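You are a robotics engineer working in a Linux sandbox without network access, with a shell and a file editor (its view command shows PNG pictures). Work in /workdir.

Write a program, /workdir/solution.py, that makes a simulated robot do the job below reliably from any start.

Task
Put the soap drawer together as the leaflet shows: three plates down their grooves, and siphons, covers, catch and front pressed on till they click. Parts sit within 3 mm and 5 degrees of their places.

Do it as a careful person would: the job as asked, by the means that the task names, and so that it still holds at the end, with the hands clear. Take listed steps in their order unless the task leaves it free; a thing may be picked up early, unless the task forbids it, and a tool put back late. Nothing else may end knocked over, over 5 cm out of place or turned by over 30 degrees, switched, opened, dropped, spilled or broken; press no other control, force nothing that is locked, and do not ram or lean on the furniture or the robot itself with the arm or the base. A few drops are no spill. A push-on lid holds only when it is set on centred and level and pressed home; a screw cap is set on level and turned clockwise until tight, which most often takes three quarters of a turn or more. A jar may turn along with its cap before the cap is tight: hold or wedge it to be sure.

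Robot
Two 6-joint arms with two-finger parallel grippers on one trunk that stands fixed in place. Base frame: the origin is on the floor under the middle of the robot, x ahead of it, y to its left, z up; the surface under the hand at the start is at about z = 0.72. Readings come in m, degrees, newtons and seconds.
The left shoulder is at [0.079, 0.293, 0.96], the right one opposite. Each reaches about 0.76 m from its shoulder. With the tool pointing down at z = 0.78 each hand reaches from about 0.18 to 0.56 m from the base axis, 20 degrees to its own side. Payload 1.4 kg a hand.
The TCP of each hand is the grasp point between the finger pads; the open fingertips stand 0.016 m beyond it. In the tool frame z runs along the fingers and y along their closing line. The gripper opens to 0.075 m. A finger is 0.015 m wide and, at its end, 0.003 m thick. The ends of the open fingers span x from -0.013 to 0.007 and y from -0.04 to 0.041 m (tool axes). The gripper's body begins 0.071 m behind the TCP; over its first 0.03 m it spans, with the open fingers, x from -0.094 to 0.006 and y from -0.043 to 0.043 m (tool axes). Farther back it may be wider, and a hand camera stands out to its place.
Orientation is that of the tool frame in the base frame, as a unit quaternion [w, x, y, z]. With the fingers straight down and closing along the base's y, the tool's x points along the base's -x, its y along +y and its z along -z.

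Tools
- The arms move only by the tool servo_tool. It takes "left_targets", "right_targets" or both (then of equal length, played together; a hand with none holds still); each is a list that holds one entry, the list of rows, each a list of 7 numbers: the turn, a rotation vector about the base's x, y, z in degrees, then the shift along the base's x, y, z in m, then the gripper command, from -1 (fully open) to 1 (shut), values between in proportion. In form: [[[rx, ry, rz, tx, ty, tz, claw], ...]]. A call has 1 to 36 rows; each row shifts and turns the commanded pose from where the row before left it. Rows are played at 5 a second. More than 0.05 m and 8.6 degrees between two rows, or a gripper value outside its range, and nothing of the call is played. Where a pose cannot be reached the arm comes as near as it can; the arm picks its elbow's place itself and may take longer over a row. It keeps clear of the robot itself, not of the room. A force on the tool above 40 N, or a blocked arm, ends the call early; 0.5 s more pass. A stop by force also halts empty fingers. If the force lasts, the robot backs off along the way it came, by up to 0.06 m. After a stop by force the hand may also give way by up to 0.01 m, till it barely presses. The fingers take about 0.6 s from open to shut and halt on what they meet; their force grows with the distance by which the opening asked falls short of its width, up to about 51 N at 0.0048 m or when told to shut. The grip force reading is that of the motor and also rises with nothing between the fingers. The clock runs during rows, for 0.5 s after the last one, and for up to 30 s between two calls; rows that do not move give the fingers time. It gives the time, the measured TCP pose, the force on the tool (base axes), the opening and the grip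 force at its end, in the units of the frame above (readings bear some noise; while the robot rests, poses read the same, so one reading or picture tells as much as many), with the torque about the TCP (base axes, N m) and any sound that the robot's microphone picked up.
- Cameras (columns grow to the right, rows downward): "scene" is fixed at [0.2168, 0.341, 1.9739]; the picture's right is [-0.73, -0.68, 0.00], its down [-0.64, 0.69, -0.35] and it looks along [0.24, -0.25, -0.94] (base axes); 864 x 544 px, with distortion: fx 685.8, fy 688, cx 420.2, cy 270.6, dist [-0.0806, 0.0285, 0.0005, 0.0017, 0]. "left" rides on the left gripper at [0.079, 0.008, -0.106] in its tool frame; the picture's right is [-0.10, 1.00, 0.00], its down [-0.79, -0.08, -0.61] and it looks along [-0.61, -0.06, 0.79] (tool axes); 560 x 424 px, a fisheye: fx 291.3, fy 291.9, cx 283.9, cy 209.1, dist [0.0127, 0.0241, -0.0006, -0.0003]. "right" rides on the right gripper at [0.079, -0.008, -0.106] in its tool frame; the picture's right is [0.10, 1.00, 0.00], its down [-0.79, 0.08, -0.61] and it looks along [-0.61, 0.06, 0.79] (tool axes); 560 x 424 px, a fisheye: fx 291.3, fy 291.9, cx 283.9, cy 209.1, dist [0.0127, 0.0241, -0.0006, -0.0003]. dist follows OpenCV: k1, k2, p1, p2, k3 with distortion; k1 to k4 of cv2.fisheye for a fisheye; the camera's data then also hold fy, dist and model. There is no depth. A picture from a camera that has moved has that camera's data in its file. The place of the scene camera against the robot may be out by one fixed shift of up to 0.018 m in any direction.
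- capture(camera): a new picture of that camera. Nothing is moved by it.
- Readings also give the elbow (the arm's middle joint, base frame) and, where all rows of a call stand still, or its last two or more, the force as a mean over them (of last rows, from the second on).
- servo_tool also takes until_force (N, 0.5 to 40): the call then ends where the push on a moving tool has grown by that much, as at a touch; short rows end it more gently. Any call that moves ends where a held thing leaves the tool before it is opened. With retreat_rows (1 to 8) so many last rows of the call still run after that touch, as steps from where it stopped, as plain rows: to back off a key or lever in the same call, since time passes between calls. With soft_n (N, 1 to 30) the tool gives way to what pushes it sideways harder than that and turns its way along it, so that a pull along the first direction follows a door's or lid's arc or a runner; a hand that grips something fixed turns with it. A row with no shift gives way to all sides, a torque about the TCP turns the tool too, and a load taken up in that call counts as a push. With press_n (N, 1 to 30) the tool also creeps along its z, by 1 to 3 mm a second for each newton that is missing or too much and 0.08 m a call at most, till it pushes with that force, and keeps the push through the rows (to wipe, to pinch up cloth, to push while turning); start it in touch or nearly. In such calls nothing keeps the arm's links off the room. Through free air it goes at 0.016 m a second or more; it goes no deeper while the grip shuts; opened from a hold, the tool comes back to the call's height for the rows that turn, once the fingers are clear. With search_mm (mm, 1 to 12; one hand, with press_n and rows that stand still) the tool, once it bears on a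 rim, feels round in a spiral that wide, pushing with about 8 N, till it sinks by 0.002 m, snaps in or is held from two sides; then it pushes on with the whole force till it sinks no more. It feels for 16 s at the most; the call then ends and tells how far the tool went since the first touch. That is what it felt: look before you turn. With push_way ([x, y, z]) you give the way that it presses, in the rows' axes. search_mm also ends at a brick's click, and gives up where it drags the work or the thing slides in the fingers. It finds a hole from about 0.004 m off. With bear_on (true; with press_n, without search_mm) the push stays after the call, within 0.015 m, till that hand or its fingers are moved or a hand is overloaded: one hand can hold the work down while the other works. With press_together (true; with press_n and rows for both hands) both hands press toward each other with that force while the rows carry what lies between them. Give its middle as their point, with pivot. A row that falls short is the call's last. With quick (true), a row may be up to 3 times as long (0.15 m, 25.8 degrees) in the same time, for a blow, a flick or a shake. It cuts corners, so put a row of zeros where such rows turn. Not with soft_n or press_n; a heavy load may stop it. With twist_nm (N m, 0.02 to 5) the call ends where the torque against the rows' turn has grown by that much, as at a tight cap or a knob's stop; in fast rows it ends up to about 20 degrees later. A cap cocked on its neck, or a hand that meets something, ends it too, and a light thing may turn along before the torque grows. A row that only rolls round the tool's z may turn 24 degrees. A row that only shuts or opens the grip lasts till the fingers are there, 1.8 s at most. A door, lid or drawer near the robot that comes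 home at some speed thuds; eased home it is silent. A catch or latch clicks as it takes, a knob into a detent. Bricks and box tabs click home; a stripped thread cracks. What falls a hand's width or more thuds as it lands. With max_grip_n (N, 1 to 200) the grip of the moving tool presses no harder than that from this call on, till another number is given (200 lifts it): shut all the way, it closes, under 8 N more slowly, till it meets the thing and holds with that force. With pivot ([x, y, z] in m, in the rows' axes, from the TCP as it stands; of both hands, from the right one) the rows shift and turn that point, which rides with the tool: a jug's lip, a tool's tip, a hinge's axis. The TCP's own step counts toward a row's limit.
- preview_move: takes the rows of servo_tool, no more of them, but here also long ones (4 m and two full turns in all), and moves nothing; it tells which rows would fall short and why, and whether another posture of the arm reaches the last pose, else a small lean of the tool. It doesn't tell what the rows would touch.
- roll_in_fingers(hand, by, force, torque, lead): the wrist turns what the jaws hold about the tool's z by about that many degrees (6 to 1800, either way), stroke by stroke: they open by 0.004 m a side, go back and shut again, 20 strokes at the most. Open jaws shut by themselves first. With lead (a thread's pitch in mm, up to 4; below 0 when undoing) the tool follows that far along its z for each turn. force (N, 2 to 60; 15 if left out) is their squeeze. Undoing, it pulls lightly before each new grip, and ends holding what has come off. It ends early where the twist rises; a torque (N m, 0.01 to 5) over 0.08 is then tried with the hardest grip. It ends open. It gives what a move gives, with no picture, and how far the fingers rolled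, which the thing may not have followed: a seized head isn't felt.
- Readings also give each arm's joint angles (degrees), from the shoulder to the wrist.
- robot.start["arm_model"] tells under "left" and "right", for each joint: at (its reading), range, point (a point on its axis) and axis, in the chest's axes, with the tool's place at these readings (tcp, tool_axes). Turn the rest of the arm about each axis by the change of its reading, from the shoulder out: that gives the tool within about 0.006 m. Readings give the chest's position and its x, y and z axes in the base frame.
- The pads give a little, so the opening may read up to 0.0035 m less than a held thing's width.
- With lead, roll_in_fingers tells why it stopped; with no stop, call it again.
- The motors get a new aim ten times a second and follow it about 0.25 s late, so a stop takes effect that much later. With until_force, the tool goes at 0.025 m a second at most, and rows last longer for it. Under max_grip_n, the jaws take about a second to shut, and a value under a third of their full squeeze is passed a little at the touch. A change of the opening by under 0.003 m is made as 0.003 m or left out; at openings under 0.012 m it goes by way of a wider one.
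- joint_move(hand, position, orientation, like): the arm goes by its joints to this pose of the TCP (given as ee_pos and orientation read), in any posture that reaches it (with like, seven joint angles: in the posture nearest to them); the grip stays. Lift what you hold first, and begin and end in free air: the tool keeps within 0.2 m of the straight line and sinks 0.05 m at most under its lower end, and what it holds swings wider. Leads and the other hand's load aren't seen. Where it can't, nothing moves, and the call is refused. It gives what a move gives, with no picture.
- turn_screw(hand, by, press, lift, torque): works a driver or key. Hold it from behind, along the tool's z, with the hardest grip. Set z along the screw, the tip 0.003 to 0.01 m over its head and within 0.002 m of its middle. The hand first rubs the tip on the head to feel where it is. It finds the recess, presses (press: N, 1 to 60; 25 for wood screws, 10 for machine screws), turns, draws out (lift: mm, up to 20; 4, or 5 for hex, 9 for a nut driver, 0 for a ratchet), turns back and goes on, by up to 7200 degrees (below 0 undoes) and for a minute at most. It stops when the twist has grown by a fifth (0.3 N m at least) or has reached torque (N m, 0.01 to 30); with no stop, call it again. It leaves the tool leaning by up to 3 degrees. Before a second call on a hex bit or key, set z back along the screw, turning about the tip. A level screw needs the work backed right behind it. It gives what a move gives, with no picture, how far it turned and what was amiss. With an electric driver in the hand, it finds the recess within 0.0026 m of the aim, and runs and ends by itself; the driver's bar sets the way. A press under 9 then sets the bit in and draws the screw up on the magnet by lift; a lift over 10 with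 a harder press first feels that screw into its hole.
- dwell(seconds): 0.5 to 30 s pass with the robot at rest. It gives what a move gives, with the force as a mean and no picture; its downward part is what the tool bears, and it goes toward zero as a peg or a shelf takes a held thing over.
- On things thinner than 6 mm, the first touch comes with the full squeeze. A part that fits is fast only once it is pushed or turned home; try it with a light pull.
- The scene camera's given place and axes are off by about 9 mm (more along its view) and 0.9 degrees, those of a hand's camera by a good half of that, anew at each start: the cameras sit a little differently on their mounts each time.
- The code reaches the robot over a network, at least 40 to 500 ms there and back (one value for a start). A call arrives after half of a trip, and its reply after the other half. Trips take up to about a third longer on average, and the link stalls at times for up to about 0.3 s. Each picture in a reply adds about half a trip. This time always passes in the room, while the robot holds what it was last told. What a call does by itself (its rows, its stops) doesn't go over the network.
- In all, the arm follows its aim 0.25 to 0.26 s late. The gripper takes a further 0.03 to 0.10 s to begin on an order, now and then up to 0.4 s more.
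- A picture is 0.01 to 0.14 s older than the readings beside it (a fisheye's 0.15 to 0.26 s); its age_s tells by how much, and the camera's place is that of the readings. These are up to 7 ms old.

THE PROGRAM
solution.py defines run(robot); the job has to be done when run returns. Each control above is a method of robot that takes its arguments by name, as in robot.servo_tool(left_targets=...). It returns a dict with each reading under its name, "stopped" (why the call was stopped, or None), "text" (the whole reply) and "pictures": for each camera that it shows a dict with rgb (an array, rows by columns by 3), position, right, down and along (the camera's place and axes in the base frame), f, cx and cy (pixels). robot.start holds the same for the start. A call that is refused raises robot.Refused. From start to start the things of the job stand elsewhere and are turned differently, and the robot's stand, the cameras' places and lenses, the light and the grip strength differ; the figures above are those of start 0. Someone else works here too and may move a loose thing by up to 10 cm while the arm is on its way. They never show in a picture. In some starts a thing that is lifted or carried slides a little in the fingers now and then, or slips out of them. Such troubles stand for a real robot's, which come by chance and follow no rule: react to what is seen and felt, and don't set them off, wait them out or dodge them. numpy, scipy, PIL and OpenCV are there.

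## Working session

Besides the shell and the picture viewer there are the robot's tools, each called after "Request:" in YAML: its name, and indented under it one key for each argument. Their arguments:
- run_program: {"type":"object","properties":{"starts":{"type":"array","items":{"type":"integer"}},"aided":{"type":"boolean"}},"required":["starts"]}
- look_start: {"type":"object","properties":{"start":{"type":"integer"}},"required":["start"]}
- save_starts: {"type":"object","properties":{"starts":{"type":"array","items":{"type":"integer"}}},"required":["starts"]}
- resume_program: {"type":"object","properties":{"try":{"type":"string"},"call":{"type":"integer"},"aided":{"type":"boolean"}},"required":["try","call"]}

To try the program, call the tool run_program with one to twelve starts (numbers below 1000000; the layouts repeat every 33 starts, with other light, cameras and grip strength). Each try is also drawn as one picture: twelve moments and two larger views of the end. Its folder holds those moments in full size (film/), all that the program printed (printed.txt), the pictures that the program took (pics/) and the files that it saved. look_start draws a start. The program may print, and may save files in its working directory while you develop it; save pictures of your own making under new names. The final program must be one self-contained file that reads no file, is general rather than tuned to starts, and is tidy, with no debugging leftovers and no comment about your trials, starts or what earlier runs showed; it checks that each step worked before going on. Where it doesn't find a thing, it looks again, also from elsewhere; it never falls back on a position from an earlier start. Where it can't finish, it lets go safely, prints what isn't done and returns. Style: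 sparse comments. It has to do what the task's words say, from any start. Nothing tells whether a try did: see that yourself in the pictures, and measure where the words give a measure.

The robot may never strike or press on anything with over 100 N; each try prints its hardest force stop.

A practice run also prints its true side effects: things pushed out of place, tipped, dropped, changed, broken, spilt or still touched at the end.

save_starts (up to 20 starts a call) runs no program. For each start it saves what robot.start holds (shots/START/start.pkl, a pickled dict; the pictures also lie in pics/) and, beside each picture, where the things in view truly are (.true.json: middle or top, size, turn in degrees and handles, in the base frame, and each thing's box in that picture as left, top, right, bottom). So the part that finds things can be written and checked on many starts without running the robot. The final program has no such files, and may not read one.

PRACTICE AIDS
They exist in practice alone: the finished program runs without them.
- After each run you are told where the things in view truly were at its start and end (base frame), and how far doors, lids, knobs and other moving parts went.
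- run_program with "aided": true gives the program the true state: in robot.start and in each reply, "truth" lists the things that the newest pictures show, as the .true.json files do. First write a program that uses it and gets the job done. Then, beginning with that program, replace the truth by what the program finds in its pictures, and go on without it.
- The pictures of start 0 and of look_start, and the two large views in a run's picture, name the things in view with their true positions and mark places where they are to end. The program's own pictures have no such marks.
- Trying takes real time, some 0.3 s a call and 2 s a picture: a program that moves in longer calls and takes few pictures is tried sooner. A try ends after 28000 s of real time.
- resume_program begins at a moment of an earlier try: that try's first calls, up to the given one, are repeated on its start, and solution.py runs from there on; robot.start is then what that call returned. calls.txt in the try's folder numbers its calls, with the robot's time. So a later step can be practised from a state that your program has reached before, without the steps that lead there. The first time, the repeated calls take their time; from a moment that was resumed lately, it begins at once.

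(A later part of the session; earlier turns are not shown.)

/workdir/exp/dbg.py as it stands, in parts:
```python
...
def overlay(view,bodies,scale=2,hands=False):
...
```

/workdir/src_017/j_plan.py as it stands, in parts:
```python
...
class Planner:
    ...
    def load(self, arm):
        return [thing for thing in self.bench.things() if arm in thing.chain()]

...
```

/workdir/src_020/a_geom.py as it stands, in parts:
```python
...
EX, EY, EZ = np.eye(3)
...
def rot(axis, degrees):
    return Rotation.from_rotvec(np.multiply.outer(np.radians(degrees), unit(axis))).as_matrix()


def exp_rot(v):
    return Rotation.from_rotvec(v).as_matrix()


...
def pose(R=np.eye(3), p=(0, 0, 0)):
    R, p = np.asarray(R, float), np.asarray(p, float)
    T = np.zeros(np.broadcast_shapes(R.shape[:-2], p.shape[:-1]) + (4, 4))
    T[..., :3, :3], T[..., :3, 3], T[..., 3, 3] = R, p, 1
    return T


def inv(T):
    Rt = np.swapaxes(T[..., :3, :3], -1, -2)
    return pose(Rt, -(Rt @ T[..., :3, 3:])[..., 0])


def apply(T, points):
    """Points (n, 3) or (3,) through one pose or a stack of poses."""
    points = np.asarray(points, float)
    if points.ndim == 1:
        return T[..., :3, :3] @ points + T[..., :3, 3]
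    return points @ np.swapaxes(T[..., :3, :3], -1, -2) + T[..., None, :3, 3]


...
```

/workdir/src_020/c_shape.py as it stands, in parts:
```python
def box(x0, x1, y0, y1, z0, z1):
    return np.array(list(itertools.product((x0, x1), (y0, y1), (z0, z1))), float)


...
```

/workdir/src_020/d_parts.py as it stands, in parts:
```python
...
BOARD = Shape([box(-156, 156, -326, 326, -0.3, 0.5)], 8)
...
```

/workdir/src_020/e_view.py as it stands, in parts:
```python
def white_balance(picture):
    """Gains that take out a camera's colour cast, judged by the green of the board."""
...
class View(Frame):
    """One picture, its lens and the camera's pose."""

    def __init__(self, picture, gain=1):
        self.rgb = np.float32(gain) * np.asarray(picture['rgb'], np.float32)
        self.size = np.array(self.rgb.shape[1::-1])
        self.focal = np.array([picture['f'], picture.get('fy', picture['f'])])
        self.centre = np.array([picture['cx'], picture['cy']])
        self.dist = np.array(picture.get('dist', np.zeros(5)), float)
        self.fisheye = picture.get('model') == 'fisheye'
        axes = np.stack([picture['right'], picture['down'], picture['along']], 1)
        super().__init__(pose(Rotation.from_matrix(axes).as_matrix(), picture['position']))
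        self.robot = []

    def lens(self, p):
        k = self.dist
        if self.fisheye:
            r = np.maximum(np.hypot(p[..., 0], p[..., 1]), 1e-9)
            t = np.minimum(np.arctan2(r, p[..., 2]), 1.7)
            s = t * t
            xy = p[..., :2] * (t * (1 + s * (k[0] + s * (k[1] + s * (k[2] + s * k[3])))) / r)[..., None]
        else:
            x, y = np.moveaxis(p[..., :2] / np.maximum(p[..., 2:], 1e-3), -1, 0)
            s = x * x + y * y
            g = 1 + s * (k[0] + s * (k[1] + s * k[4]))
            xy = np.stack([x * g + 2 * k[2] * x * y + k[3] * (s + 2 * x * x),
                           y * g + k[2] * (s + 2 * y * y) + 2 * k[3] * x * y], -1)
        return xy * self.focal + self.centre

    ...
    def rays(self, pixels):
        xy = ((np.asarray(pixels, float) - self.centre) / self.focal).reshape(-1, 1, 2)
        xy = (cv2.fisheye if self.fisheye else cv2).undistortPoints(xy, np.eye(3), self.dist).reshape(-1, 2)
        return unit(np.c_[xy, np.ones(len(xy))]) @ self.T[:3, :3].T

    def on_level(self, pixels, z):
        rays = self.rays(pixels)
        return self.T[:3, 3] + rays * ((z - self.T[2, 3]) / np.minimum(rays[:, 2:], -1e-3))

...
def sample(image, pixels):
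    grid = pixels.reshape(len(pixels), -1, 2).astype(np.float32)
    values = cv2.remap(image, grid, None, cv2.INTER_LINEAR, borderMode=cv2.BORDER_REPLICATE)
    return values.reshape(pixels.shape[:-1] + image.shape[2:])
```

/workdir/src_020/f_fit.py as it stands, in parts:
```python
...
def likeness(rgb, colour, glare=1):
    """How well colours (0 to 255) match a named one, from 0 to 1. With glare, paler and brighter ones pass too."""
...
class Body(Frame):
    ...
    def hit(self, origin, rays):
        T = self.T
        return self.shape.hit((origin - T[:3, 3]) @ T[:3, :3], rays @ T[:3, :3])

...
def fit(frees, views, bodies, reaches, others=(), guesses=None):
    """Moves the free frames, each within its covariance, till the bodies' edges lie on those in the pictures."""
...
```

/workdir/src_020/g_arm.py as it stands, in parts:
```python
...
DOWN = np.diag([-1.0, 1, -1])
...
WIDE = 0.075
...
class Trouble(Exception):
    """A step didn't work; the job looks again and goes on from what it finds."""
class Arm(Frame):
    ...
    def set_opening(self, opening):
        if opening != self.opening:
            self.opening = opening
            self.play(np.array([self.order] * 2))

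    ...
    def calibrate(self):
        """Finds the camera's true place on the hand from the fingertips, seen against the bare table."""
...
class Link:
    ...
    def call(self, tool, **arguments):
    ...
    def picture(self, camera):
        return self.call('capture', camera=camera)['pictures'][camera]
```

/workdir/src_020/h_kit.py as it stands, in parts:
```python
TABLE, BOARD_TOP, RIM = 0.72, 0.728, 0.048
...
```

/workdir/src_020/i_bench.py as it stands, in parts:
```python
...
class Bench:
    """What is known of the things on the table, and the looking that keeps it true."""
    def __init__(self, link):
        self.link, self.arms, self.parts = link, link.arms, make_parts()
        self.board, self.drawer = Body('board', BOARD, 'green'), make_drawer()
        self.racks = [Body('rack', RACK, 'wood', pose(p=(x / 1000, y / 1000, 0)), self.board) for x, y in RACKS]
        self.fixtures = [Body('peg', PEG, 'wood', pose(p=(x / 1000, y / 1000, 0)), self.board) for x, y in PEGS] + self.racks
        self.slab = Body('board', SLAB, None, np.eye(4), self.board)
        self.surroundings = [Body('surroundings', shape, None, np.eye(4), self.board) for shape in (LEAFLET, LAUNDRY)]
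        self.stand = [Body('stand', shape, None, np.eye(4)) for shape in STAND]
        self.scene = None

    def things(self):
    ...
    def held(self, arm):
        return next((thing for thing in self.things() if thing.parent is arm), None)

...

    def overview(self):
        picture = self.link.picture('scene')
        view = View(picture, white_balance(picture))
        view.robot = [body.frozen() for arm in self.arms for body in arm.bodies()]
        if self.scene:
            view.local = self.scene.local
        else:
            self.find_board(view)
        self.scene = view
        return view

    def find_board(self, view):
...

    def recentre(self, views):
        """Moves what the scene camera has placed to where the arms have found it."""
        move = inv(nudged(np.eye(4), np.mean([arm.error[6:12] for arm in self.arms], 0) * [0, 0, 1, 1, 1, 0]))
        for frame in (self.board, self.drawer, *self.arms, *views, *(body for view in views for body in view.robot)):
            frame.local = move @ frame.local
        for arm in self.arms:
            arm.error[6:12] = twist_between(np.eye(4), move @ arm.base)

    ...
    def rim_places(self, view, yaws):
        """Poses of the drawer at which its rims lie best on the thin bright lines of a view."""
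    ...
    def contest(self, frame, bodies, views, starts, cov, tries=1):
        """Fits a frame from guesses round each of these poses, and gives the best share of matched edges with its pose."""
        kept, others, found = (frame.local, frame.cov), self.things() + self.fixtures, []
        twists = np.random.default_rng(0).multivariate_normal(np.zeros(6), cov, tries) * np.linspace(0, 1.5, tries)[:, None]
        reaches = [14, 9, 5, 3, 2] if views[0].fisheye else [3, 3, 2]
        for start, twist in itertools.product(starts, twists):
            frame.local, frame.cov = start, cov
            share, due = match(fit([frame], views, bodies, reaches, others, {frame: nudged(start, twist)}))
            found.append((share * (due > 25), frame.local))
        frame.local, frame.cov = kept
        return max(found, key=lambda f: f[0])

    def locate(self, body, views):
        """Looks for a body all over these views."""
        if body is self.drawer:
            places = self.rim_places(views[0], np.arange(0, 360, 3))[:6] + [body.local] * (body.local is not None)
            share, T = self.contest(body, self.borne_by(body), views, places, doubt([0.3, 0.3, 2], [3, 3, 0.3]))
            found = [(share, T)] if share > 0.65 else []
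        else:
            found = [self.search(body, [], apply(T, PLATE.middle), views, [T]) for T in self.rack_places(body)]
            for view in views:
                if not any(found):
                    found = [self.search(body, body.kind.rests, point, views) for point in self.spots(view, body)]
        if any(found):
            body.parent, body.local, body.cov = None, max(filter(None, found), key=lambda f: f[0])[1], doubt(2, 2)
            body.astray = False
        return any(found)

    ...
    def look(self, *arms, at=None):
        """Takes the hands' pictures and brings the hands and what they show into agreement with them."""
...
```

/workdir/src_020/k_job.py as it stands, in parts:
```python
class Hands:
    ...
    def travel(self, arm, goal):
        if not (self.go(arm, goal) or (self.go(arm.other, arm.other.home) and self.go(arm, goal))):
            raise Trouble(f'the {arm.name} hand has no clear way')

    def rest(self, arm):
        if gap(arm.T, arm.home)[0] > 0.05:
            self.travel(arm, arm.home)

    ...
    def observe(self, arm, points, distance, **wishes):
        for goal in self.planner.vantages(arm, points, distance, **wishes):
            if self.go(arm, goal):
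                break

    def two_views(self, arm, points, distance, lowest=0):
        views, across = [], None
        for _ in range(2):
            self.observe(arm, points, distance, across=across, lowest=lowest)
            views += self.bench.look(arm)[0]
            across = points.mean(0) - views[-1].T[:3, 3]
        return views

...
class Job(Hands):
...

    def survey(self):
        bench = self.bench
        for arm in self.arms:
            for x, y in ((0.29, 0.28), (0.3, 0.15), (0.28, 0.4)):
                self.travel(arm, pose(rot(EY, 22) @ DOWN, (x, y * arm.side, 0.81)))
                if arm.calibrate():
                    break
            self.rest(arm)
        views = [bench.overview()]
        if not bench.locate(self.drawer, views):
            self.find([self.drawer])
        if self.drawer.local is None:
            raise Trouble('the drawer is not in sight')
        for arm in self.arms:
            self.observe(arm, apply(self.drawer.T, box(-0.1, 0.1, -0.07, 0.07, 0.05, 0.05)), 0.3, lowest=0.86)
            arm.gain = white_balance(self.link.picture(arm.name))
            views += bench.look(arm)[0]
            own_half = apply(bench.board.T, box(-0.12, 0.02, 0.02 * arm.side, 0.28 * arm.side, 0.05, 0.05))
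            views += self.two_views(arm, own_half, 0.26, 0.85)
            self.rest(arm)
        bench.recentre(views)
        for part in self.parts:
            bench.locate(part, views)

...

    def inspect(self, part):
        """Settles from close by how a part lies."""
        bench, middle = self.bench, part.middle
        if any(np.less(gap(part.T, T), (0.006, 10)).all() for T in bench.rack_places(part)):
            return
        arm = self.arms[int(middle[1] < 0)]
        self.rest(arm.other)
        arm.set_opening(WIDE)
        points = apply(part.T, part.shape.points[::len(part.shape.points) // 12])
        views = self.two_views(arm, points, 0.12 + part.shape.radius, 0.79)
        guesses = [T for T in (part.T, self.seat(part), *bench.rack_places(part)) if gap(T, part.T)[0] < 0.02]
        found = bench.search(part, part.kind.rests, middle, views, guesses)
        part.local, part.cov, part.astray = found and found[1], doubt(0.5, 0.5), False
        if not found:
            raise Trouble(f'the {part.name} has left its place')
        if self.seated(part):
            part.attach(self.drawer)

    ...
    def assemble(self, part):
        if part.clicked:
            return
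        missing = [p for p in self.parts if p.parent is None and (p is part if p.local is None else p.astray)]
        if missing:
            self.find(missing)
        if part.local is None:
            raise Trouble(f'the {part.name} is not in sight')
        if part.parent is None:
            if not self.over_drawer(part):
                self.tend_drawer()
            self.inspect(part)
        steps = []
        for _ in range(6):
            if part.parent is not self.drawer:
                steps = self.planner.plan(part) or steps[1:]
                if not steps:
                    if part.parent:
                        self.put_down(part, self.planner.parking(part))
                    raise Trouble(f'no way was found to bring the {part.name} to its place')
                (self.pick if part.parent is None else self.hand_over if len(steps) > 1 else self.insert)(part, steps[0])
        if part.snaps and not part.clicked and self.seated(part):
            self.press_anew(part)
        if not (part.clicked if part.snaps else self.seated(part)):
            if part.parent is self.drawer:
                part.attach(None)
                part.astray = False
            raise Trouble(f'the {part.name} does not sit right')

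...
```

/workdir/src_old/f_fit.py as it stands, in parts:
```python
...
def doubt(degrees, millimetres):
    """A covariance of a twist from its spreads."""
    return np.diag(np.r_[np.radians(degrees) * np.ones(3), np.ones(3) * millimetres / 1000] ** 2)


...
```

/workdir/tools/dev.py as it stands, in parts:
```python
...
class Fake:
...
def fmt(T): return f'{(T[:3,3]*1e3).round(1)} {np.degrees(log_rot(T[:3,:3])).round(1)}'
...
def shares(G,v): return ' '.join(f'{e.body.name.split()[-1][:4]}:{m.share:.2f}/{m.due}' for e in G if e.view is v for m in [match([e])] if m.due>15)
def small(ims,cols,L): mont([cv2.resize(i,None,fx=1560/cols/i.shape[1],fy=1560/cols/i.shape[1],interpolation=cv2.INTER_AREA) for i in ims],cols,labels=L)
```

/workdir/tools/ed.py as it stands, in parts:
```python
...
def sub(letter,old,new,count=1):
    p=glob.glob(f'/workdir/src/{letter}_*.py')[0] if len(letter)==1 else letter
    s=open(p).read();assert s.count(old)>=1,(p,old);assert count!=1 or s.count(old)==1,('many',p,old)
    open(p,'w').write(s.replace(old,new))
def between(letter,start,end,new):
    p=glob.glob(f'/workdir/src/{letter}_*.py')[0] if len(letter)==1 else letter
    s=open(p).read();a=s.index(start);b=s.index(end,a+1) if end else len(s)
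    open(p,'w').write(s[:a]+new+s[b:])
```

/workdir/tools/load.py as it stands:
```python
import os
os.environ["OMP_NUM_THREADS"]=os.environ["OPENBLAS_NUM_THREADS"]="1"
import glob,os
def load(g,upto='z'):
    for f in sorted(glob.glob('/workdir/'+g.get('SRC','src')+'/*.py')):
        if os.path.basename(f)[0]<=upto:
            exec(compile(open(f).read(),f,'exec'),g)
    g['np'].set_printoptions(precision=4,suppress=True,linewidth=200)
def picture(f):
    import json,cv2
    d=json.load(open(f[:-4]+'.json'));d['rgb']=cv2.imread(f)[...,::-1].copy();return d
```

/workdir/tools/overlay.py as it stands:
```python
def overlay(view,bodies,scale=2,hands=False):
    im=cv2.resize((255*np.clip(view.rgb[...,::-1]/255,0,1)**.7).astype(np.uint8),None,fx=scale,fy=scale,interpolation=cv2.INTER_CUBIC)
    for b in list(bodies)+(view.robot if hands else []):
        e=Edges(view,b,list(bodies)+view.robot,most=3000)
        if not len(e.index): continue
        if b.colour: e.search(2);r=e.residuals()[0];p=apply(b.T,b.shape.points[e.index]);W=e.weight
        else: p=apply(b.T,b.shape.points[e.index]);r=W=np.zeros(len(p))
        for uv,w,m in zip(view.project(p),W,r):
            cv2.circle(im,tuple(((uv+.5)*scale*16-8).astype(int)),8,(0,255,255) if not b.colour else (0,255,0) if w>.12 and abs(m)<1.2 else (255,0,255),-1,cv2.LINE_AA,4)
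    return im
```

View /workdir/tmp/a.png

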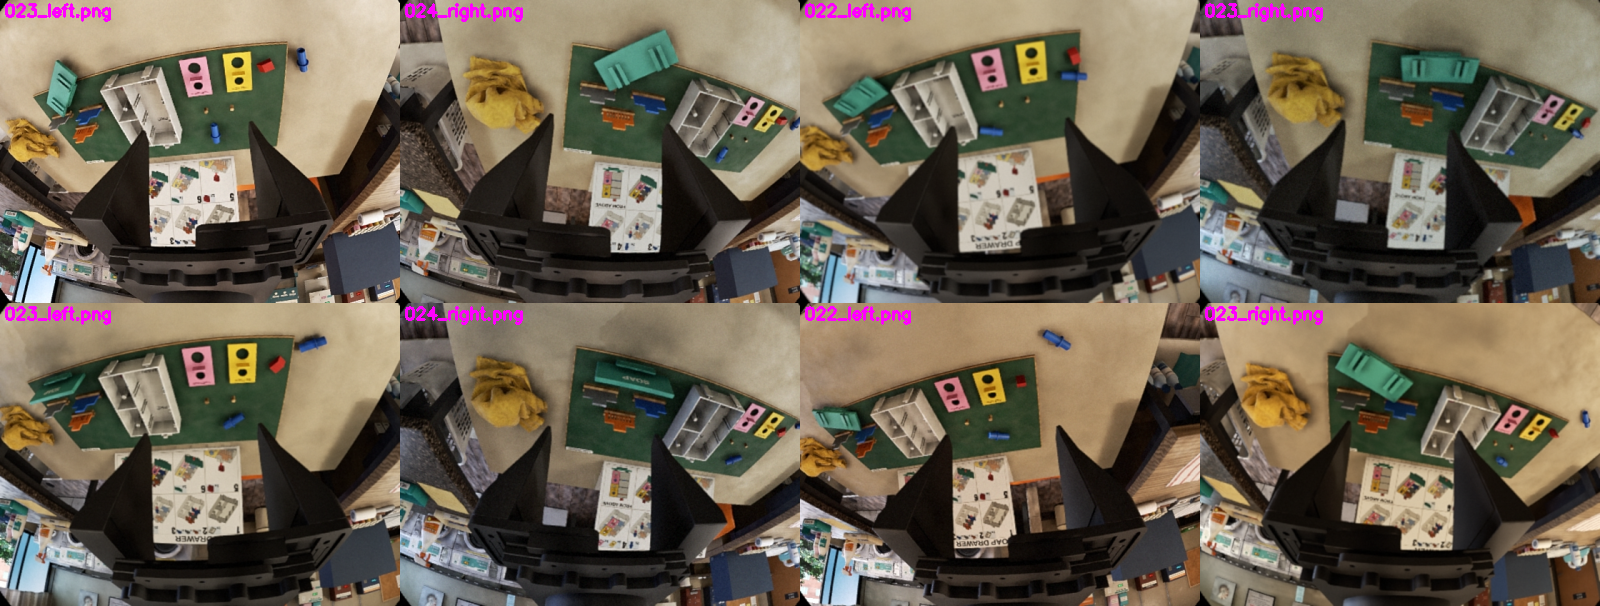

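```bash
cd /workdir/tools && PYTHONPATH=. python3 - <<'E'
from ed import *
sub('e', '''        self.focal = np.array([picture['f'], picture.get('fy', picture['f'])])
''','''        self.focal = np.array([picture['f'], picture['fy']])
''')
sub('e', '''        self.dist = np.array(picture.get('dist', np.zeros(5)), float)
        self.fisheye = picture.get('model') == 'fisheye'
''','''        self.dist = np.array(picture['dist'], float)
''')
sub('e', '''"""One picture, its lens and the camera's pose."""''', '''"""One picture of a hand's camera, with its fisheye lens and its pose."""''')
between('e', "        if self.fisheye:", "        return xy * self.focal", '''        r = np.maximum(np.hypot(p[..., 0], p[..., 1]), 1e-9)
        t = np.minimum(np.arctan2(r, p[..., 2]), 1.7)
        s = t * t
        xy = p[..., :2] * (t * (1 + s * (k[0] + s * (k[1] + s * (k[2] + s * k[3])))) / r)[..., None]
''')
sub('e', "(cv2.fisheye if self.fisheye else cv2).undistortPoints", "cv2.fisheye.undistortPoints")
open('/workdir/src/f_fit.py','a').write('''

def board_round_green(view):
    """The pose at which the board best encloses the green in a view, which may itself be tilted by some degrees."""
    pixels = np.mgrid[4:view.size[0]:8, 4:view.size[1]:8].reshape(2, -1).T
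    eye, rays = view.T[:3, 3], view.rays(pixels)
    plain = np.all([np.isinf(body.hit(eye, rays)) for body in view.robot], 0) & (rays[:, 2] < -0.25)
    green, rays, height = likeness(sample(view.rgb, pixels[plain]), 'green'), rays[plain], eye[2] - BOARD_TOP
    middle = view.on_level([green @ pixels[plain] / (green.sum() + 1)], BOARD_TOP)[0]
    mean, cov = np.r_[0, 0, 0, (eye - middle)[:2]], doubt([4, 4, 20], 80)[:5, :5]
    random = np.random.default_rng(0)
    for _ in range(15):
        draws = random.multivariate_normal(mean, cov, 500)
        turned = rays @ exp_rot(draws[:, :3])
        hits = draws[:, None, 3:] - height * turned[..., :2] / np.minimum(turned[..., 2:], -1e-3)
        best = draws[np.argsort((np.abs(hits) < BOARD.high[:2]).all(-1) @ (0.25 - green))[:40]]
        mean, cov = best.mean(0), 1.5 * np.cov(best.T)
    return pose(exp_rot(mean[:3]), eye) @ pose(p=-np.r_[mean[3:], height])
''')
sub('i', "        self.scene = None\n", "")
between('i', "    def overview(self):", "    def recentre(", '''    def find_board(self):
        """Places the board so that both cameras stand over it as their pictures show."""
        read, seen = [], []
        for arm in self.arms:
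            arm.gain = white_balance(self.link.picture(arm.name))
            view = arm.view()
            share, T = self.contest(self.board, [self.board], [view], [board_round_green(view)], doubt(1.5, 8), 4)
            if share > 0.4:
                read.append(view.T[:3, 3])
                seen.append(apply(inv(T), view.T[:3, 3]))
        if len(seen) < 2 or abs(np.linalg.norm(seen[0] - seen[1]) - np.linalg.norm(read[0] - read[1])) > 0.08:
            raise Trouble('the work board is not in sight')
        R = rot(EZ, np.angle(complex(*(read[0] - read[1])[:2]) / complex(*(seen[0] - seen[1])[:2]), deg=True))
        self.board.local = pose(R, (*(np.mean(read, 0) - R @ np.mean(seen, 0))[:2], BOARD_TOP))

''')
sub('i', '''"""Moves what the scene camera has placed to where the arms have found it."""''', '''"""Moves what has been seen so that the arms' bases stand where they should."""''')
sub('i', "        reaches = [14, 9, 5, 3, 2] if views[0].fisheye else [3, 3, 2]\n", "")
sub('i', "fit([frame], views, bodies, reaches, others,", "fit([frame], views, bodies, [14, 9, 5, 3, 2], others,")
sub('i', '''            places = self.rim_places(views[0], np.arange(0, 360, 3))[:6] + [body.local] * (body.local is not None)
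''','''            places = [T for view in views for T in self.rim_places(view, np.arange(0, 360, 3))[:4]]
            places += [body.local] * (body.local is not None)
''')
between('k', "    def survey(self):", "    def inspect(", '''    def overlook(self, arms):
        """Lifts these hands to where they see the whole board, each time from a little elsewhere."""
        for arm in arms:
            x, y, yaw, pitch = self.planner.random.uniform([0.34, 0.18, 3, 10], [0.38, 0.25, 12, 15])
            arm.set_opening(WIDE)
            self.travel(arm, pose(rot(EZ, -yaw * arm.side) @ rot(EY, -pitch) @ DOWN, (x, y * arm.side, 1.02)))

    def orient(self):
        for arm in self.arms:
            for x, y in ((0.29, 0.28), (0.3, 0.15), (0.28, 0.4)):
                self.travel(arm, pose(rot(EY, 22) @ DOWN, (x, y * arm.side, 0.81)))
                if arm.calibrate():
                    break
        self.overlook(self.arms)
        self.link.call('dwell', seconds=0.5)
        self.bench.find_board()

    def survey(self):
        bench = self.bench
        self.overlook(self.arms)
        views = bench.look(*self.arms)[0]
        if not bench.locate(self.drawer, views):
            self.find([self.drawer])
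        if self.drawer.local is None:
            raise Trouble('the drawer is not in sight')
        for arm in self.arms:
            self.rest(arm.other)
            self.observe(arm, apply(self.drawer.T, box(-0.1, 0.1, -0.07, 0.07, 0.05, 0.05)), 0.3, lowest=0.86)
            views += bench.look(arm)[0]
            own_half = apply(bench.board.T, box(-0.12, 0.02, 0.02 * arm.side, 0.28 * arm.side, 0.05, 0.05))
            views += self.two_views(arm, own_half, 0.26, 0.85)
            self.rest(arm)
        bench.recentre(views)
        self.find([part for part in self.parts if not bench.locate(part, views)])

    def find(self, things):
        """Looks for things that are missing: from high up, and then from close by all round."""
        if not things:
            return
        bench, free = self.bench, [arm for arm in self.arms if not self.bench.held(arm)]
        self.overlook(free)
        for thing in set(things) - {self.drawer}:
            thing.local = None
        views = bench.look(*free)[0]
        things = [thing for thing in things if not bench.locate(thing, views)]
        for arm in free:
            self.rest(arm)
        for arm, (x, y) in itertools.product(free, ((0.32, 0.03), (0.35, 0.3), (0.55, 0.1), (0.55, 0.35))):
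            if things:
                views = self.two_views(arm, box(-0.07, 0.07, -0.07, 0.07, 0, 0) + [x, y * arm.side, 0.74], 0.25, 0.84)
                things = [thing for thing in things if not bench.locate(thing, views)]
                self.rest(arm)

''')
sub('k', '''        missing = [p for p in self.parts if p.parent is None and (p is part if p.local is None else p.astray)]
        if missing:
            self.find(missing)
''','''        self.find([p for p in self.parts if p.parent is None and (p is part if p.local is None else p.astray)])
''')
E
cat > ovt.py <<'E'
"""ovt.py runs: board, drawer and parts from the overlook pictures"""
from dev import *
ims=[]
_c=Bench.contest
def c(s,f,*a,**k):
    r=_c(s,f,*a,**k);print(f'{f.name}:{r[0]:.2f}',end=' ');return r
Bench.contest=c
for d in sorted(glob.glob('/workdir/runs/'+sys.argv[1])):
    D=pickle.load(open(d+'/ovl.pkl','rb'));job=Job(Fake(D['state']));B=job.bench;n=d.split('start')[-1]
    for a,cam in zip(job.arms,D['cams']): a.camera=cam
    job.link.call=lambda *a,**k:D['state']
    t=time.time();print(n,end=' ');B.find_board();print(fmt(B.board.T),f'{time.time()-t:.1f}s')
    V,G=B.look(*job.arms);print([shares(G,v) for v in V])
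    print(B.locate(job.drawer,V),fmt(inv(B.board.T)@job.drawer.T),f'{time.time()-t:.1f}s')
    print(' '.join(p.name[:2]+(':%.0f,%.0f,%.0f'%tuple(apply(inv(B.board.T),p.middle)*1e3) if B.locate(p,V) else ':NONE') for p in B.parts),f'{time.time()-t:.1f}s')
    ims+=[overlay(v,[B.board]+B.things())[:500] for v in V]
small(ims,2,None)
E
OMP_NUM_THREADS=1 python3 ovt.py '025_*'
```

```text
113 board:0.81 board:0.77 [578.  49. 728.] [ 0.   0.  -0.2] 1.7s
left:0.61 right:0.64 ['boar:0.79/221 peg:0.83/47 peg:0.87/47 rack:0.42/117 rack:0.30/117 rack:0.52/117', 'boar:0.78/220 peg:0.73/48 peg:0.45/47 rack:0.44/117 rack:0.38/115 rack:0.78/114']
drawer:0.92 True [-43.5   0.   -0.4] [ 0.  -0.1 -0. ] 4.7s
or:-14,-205,32 gr:-72,-262,31 bl:-72,-150,31 ba:66,153,13 fr:-121,360,7 ye:-101,223,12 pi:-101,135,13 re:-112,280,8 te:-151,-202,11 8.3s
132 board:0.56 board:0.36 Traceback (most recent call last):
  File "/workdir/tools/ovt.py", line 12, in <module>
    t=time.time();print(n,end=' ');B.find_board();print(fmt(B.board.T),f'{time.time()-t:.1f}s')
                                   ~~~~~~~~~~~~^^
  File "/workdir/src/i_bench.py", line 82, in find_board
    raise Trouble('the work board is not in sight')
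dev.Trouble: the work board is not in sight
```

```bash
cd /workdir/tools && cat > ovb.py <<'E'
from dev import *
ims=[]
for d in sorted(glob.glob('/workdir/runs/'+sys.argv[1])):
    D=pickle.load(open(d+'/ovl.pkl','rb'));job=Job(Fake(D['state']));B=job.bench;n=d.split('start')[-1]
    job.link.call=lambda *a,**k:D['state']
    for a,cam in zip(job.arms,D['cams']):
        a.camera=cam;a.gain=white_balance(job.link.picture(a.name));v=a.view();T0=board_round_green(v)
        s,T=B.contest(B.board,[B.board],[v],[T0],doubt(1.5,8),4);print(n,a.name,a.gain,fmt(T0),fmt(T),round(s,2))
        B.board.local=T;ims.append(overlay(v,[B.board])[:520])
small(ims[2:4],1,None)
E
OMP_NUM_THREADS=1 python3 ovb.py '025_*'
```

```text
113 left [0.9014 1.     1.0899] [584.3  57.6 720.5] [ 2.3 -0.  -0.7] [580.9  58.8 723.5] [ 2.3 -0.6 -0.6] 0.81
113 right [0.942 1.    1.084] [594.4  50.4 731.1] [-0.6 -1.1 -0.8] [591.6  49.3 734.4] [-0.3 -1.9 -0.4] 0.77
132 left [0.9673 1.     1.1176] [576.5  35.8 718.5] [-1.2  2.4  0.6] [571.8  39.  724.4] [-1.7  1.5  0.1] 0.56
132 right [1.0366 1.     1.0799] [647.7  48.5 693.8] [ 3.1  7.  -4. ] [623.4  52.7 710.9] [ 0.3 10.3 -0.8] 0.36
204 left [1.0041 1.     1.0157] [582.3  42.  725.5] [ 1.  -0.2 -2.4] [578.6  43.6 729.6] [ 0.9 -1.2 -2.5] 0.72
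204 right [1.0798 1.     0.9737] [592.3  56.4 736.9] [-0.1 -1.6  0.1] [589.7  54.3 739.2] [ 0.1 -2.3  0.2] 0.87
206 left [0.9835 1.     1.1475] [554.8  57.5 696.3] [ 2.8  4.2 -3.3] [550.4  58.7 702. ] [ 2.9  3.7 -3.3] 0.69
206 right [1.0341 1.     1.0543] [681.3  46.1 690. ] [ 6.8  9.  -3.5] [662.7  53.6 686.7] [ 1.3  8.3 -1. ] 0.44
211 left [1.0064 1.     1.0973] [627.8 -47.9 714.4] [ 0.9  1.3 -1.2] [623.3 -49.1 718.1] [ 1.2  0.4 -1.2] 0.77
211 right [0.9551 1.     1.0829] [635.  -52.6 720.1] [-0.2  1.1 -1.2] [630.7 -54.4 725.2] [-0.1  0.4 -1.2] 0.86
222 left [0.9066 1.     1.2081] [610.4 -57.  705.5] [-1.2  4.5 -0.5] [606.8 -54.1 709.5] [-1.   3.9 -0.1] 0.55
222 right [0.9318 1.     1.2495] [694.  -59.2 692.3] [ 5.6  6.6 -2.4] [688.1 -58.5 688. ] [ 2.2  6.3 -1.6] 0.23
```

View /workdir/tmp/a.png

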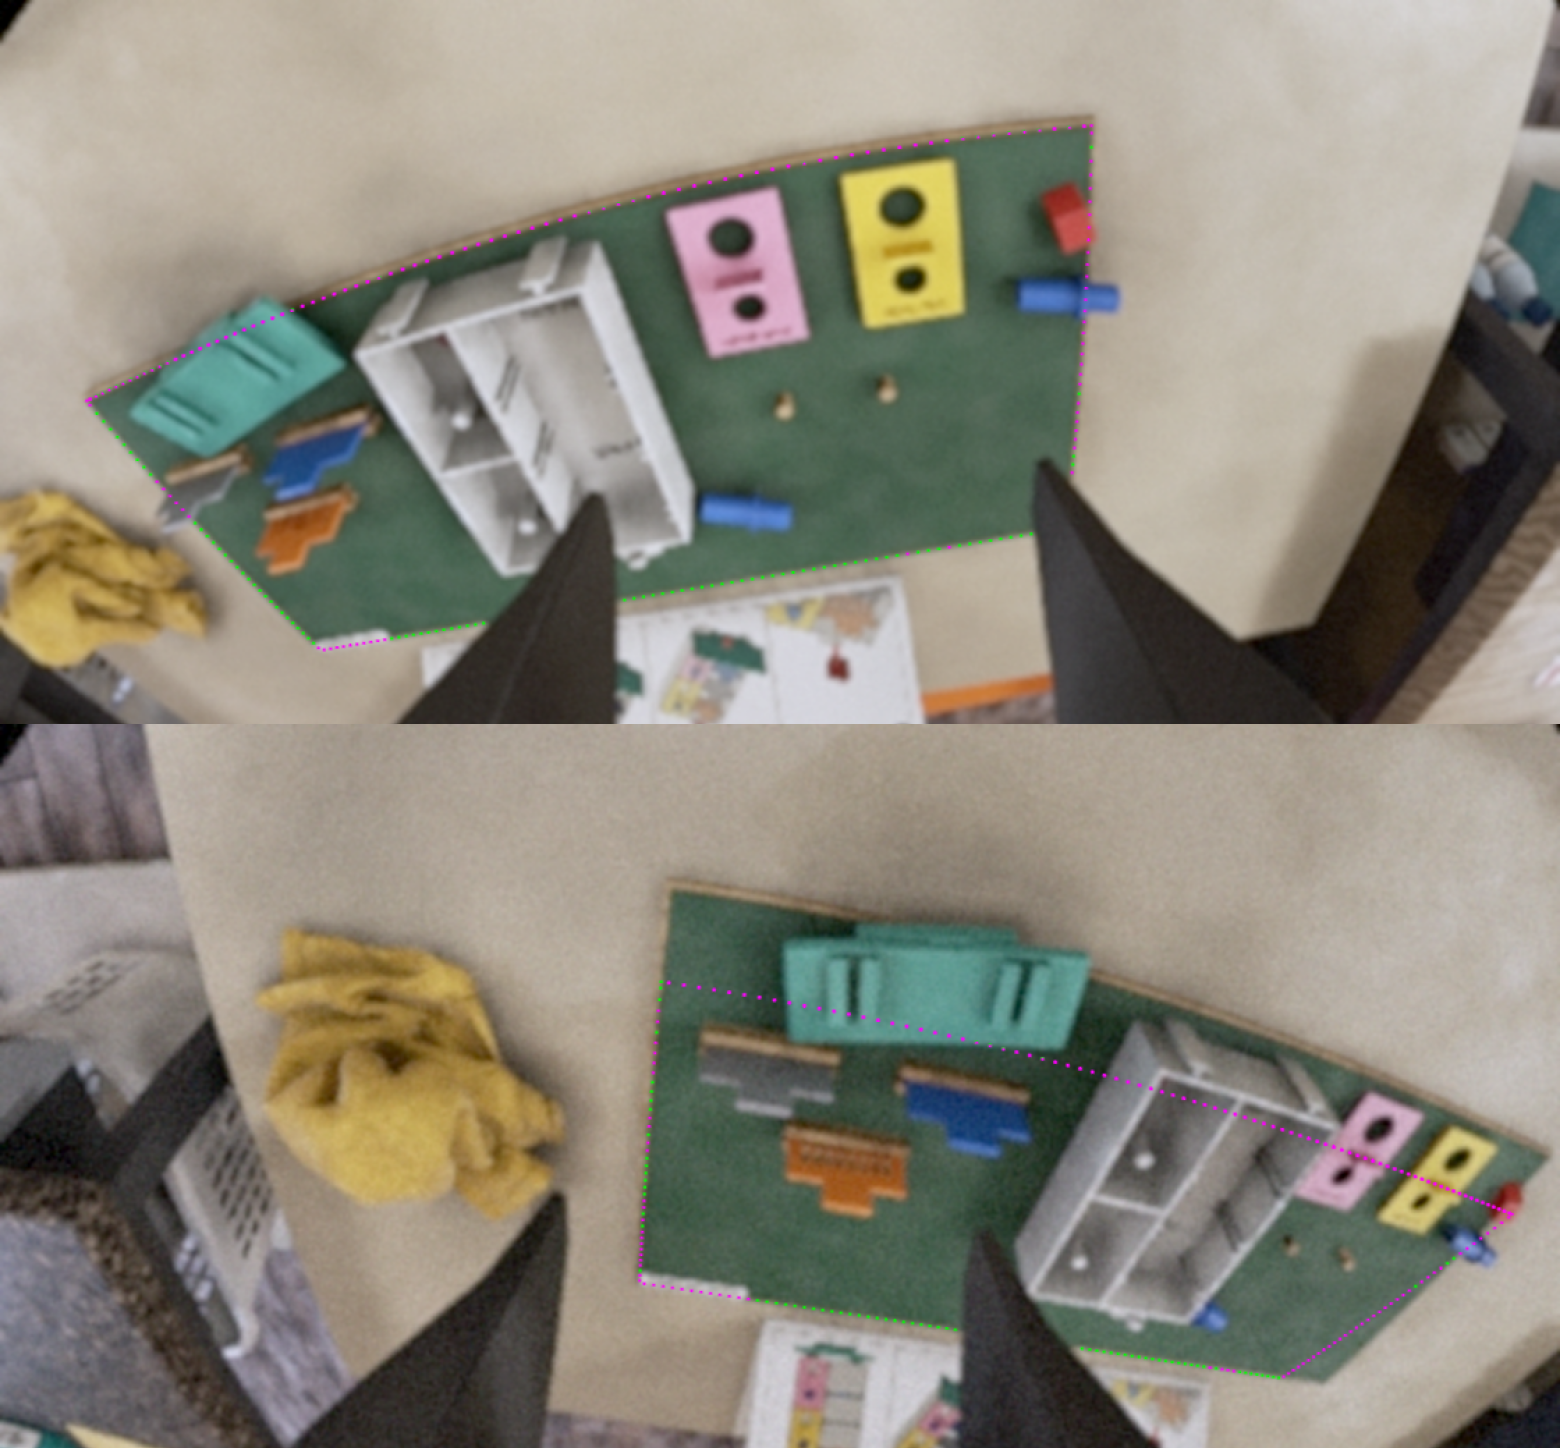

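```bash
cd /workdir/tools && cat > ovc.py <<'E'
from dev import *
src=open('/workdir/src/f_fit.py').read();src=src[src.index('def board_round_green'):]
VV=[];ims=[]
for d in sorted(glob.glob('/workdir/runs/'+sys.argv[1])):
    D=pickle.load(open(d+'/ovl.pkl','rb'));job=Job(Fake(D['state']));B=job.bench;n=d.split('start')[-1]
    job.link.call=lambda *a,**k:D['state']
    for a,cam in zip(job.arms,D['cams']):
        a.camera=cam;a.gain=white_balance(job.link.picture(a.name));v=a.view();VV.append((B,v));ims.append(np.uint8(255*likeness(v.rgb,'green'))[:300,:,None].repeat(3,2))
small(ims,4,None)
for pen,infl in ((.25,1.5),(.25,2.2),(.1,1.5),(.1,2),(.05,2)):
    exec(src.replace('0.25 - green',f'{pen} - green').replace('1.5 *',f'{infl} *'))
    print(pen,infl,' '.join('%.2f'%B.contest(B.board,[B.board],[v],[board_round_green(v)],doubt(1.5,8),4)[0] for B,v in VV))
E
OMP_NUM_THREADS=1 python3 ovc.py '025_*'
```

```text
0.25 1.5 0.81 0.77 0.56 0.36 0.72 0.87 0.69 0.44 0.77 0.86 0.55 0.23
0.25 2.2 0.81 0.77 0.54 0.34 0.72 0.87 0.71 0.46 0.77 0.86 0.24 0.23
0.1 1.5 0.82 0.76 0.55 0.60 0.72 0.87 0.67 0.56 0.76 0.86 0.54 0.34
0.1 2 0.81 0.76 0.53 0.60 0.71 0.87 0.69 0.54 0.76 0.86 0.54 0.36
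0.05 2 0.82 0.77 0.53 0.59 0.72 0.87 0.67 0.55 0.76 0.86 0.55 0.32
```

View /workdir/tmp/a.png

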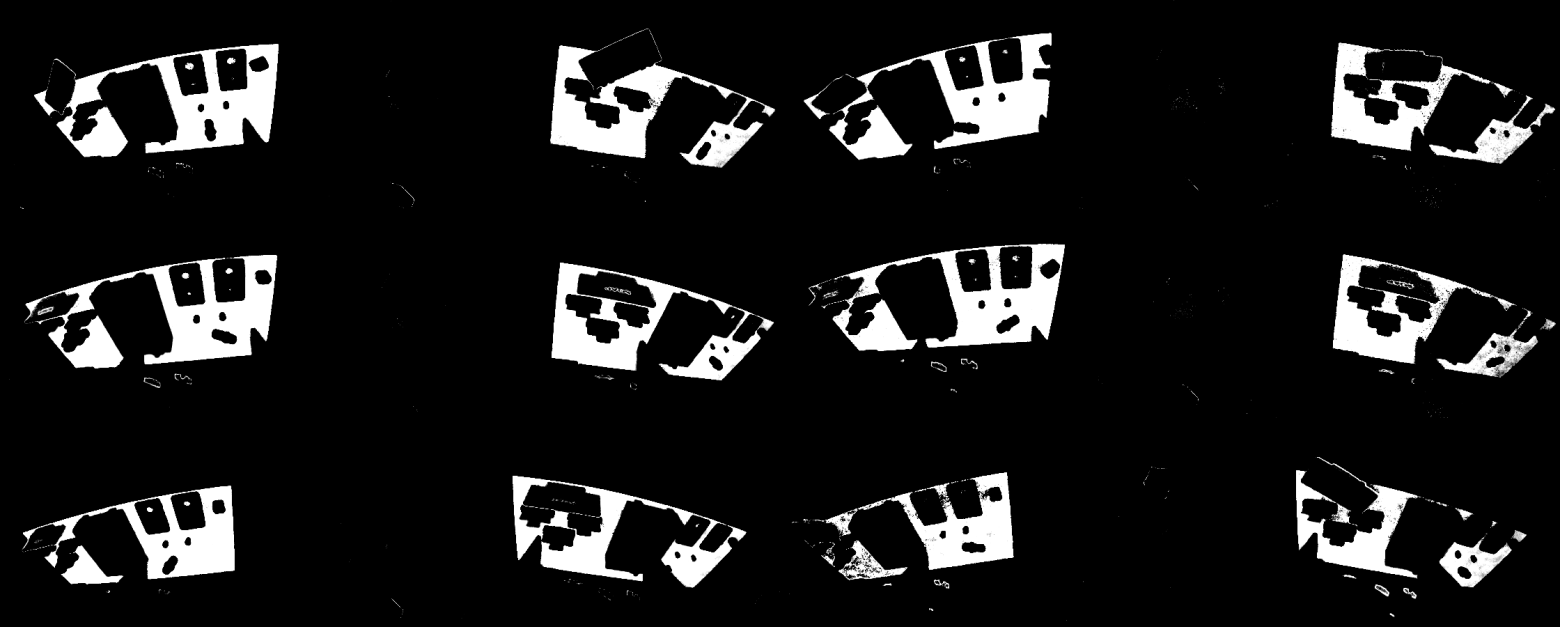

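```bash
cd /workdir/tools && sed -i 's/(0.25 - green)/(0.08 - green)/' ../src/f_fit.py && sed -i 's/ims\[2:4\]/ims[10:12]/' ovb.py && OMP_NUM_THREADS=1 python3 ovb.py '025_*'
```

```text
113 left [0.9014 1.     1.0899] [575.8  57.7 725.1] [ 2.4 -0.9 -2.6] [580.9  58.8 723.5] [ 2.3 -0.6 -0.6] 0.82
113 right [0.942 1.    1.084] [590.3  48.  737.1] [ 0.3 -1.4 -0.2] [591.5  49.3 734.5] [-0.3 -1.9 -0.4] 0.77
132 left [0.9673 1.     1.1176] [571.9  36.6 728. ] [-2.1  1.3  0.1] [571.8  39.1 724.4] [-1.8  1.5  0.1] 0.53
132 right [1.0366 1.     1.0799] [576.3  52.1 724.1] [ 0.4  1.  -0.4] [574.8  53.5 724.9] [ 0.7  1.2 -0.2] 0.6
204 left [1.0041 1.     1.0157] [577.   48.  735.9] [-0.5 -1.2 -2.6] [578.6  43.6 729.7] [ 0.9 -1.1 -2.5] 0.72
204 right [1.0798 1.     0.9737] [590.4  53.  741.1] [ 0.  -2.3  0. ] [589.7  54.3 739.2] [ 0.1 -2.3  0.2] 0.87
206 left [0.9835 1.     1.1475] [551.4  60.6 701.3] [ 2.2  3.7 -3.6] [550.4  58.7 702. ] [ 2.9  3.7 -3.3] 0.66
206 right [1.0341 1.     1.0543] [583.8  58.6 727.9] [ 1.2  1.1 -0.9] [579.8  57.3 732.5] [ 1.6  0.4 -0.6] 0.54
211 left [1.0064 1.     1.0973] [622.  -47.  722.2] [-0.   0.9 -1.8] [623.3 -49.2 718.2] [ 1.2  0.4 -1.2] 0.75
211 right [0.9551 1.     1.0829] [629.6 -51.4 726.7] [-1.4 -0.6 -2.2] [630.5 -54.3 725.4] [-0.1  0.4 -1.2] 0.86
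222 left [0.9066 1.     1.2081] [608.5 -55.1 710.4] [-1.1  3.7 -0.1] [606.7 -54.1 709.6] [-1.   3.9 -0.1] 0.55
222 right [0.9318 1.     1.2495] [632.4 -47.3 716.3] [ 1.7  2.6 -2.3] [625.8 -49.8 723. ] [ 1.6  1.5 -1.9] 0.3
```

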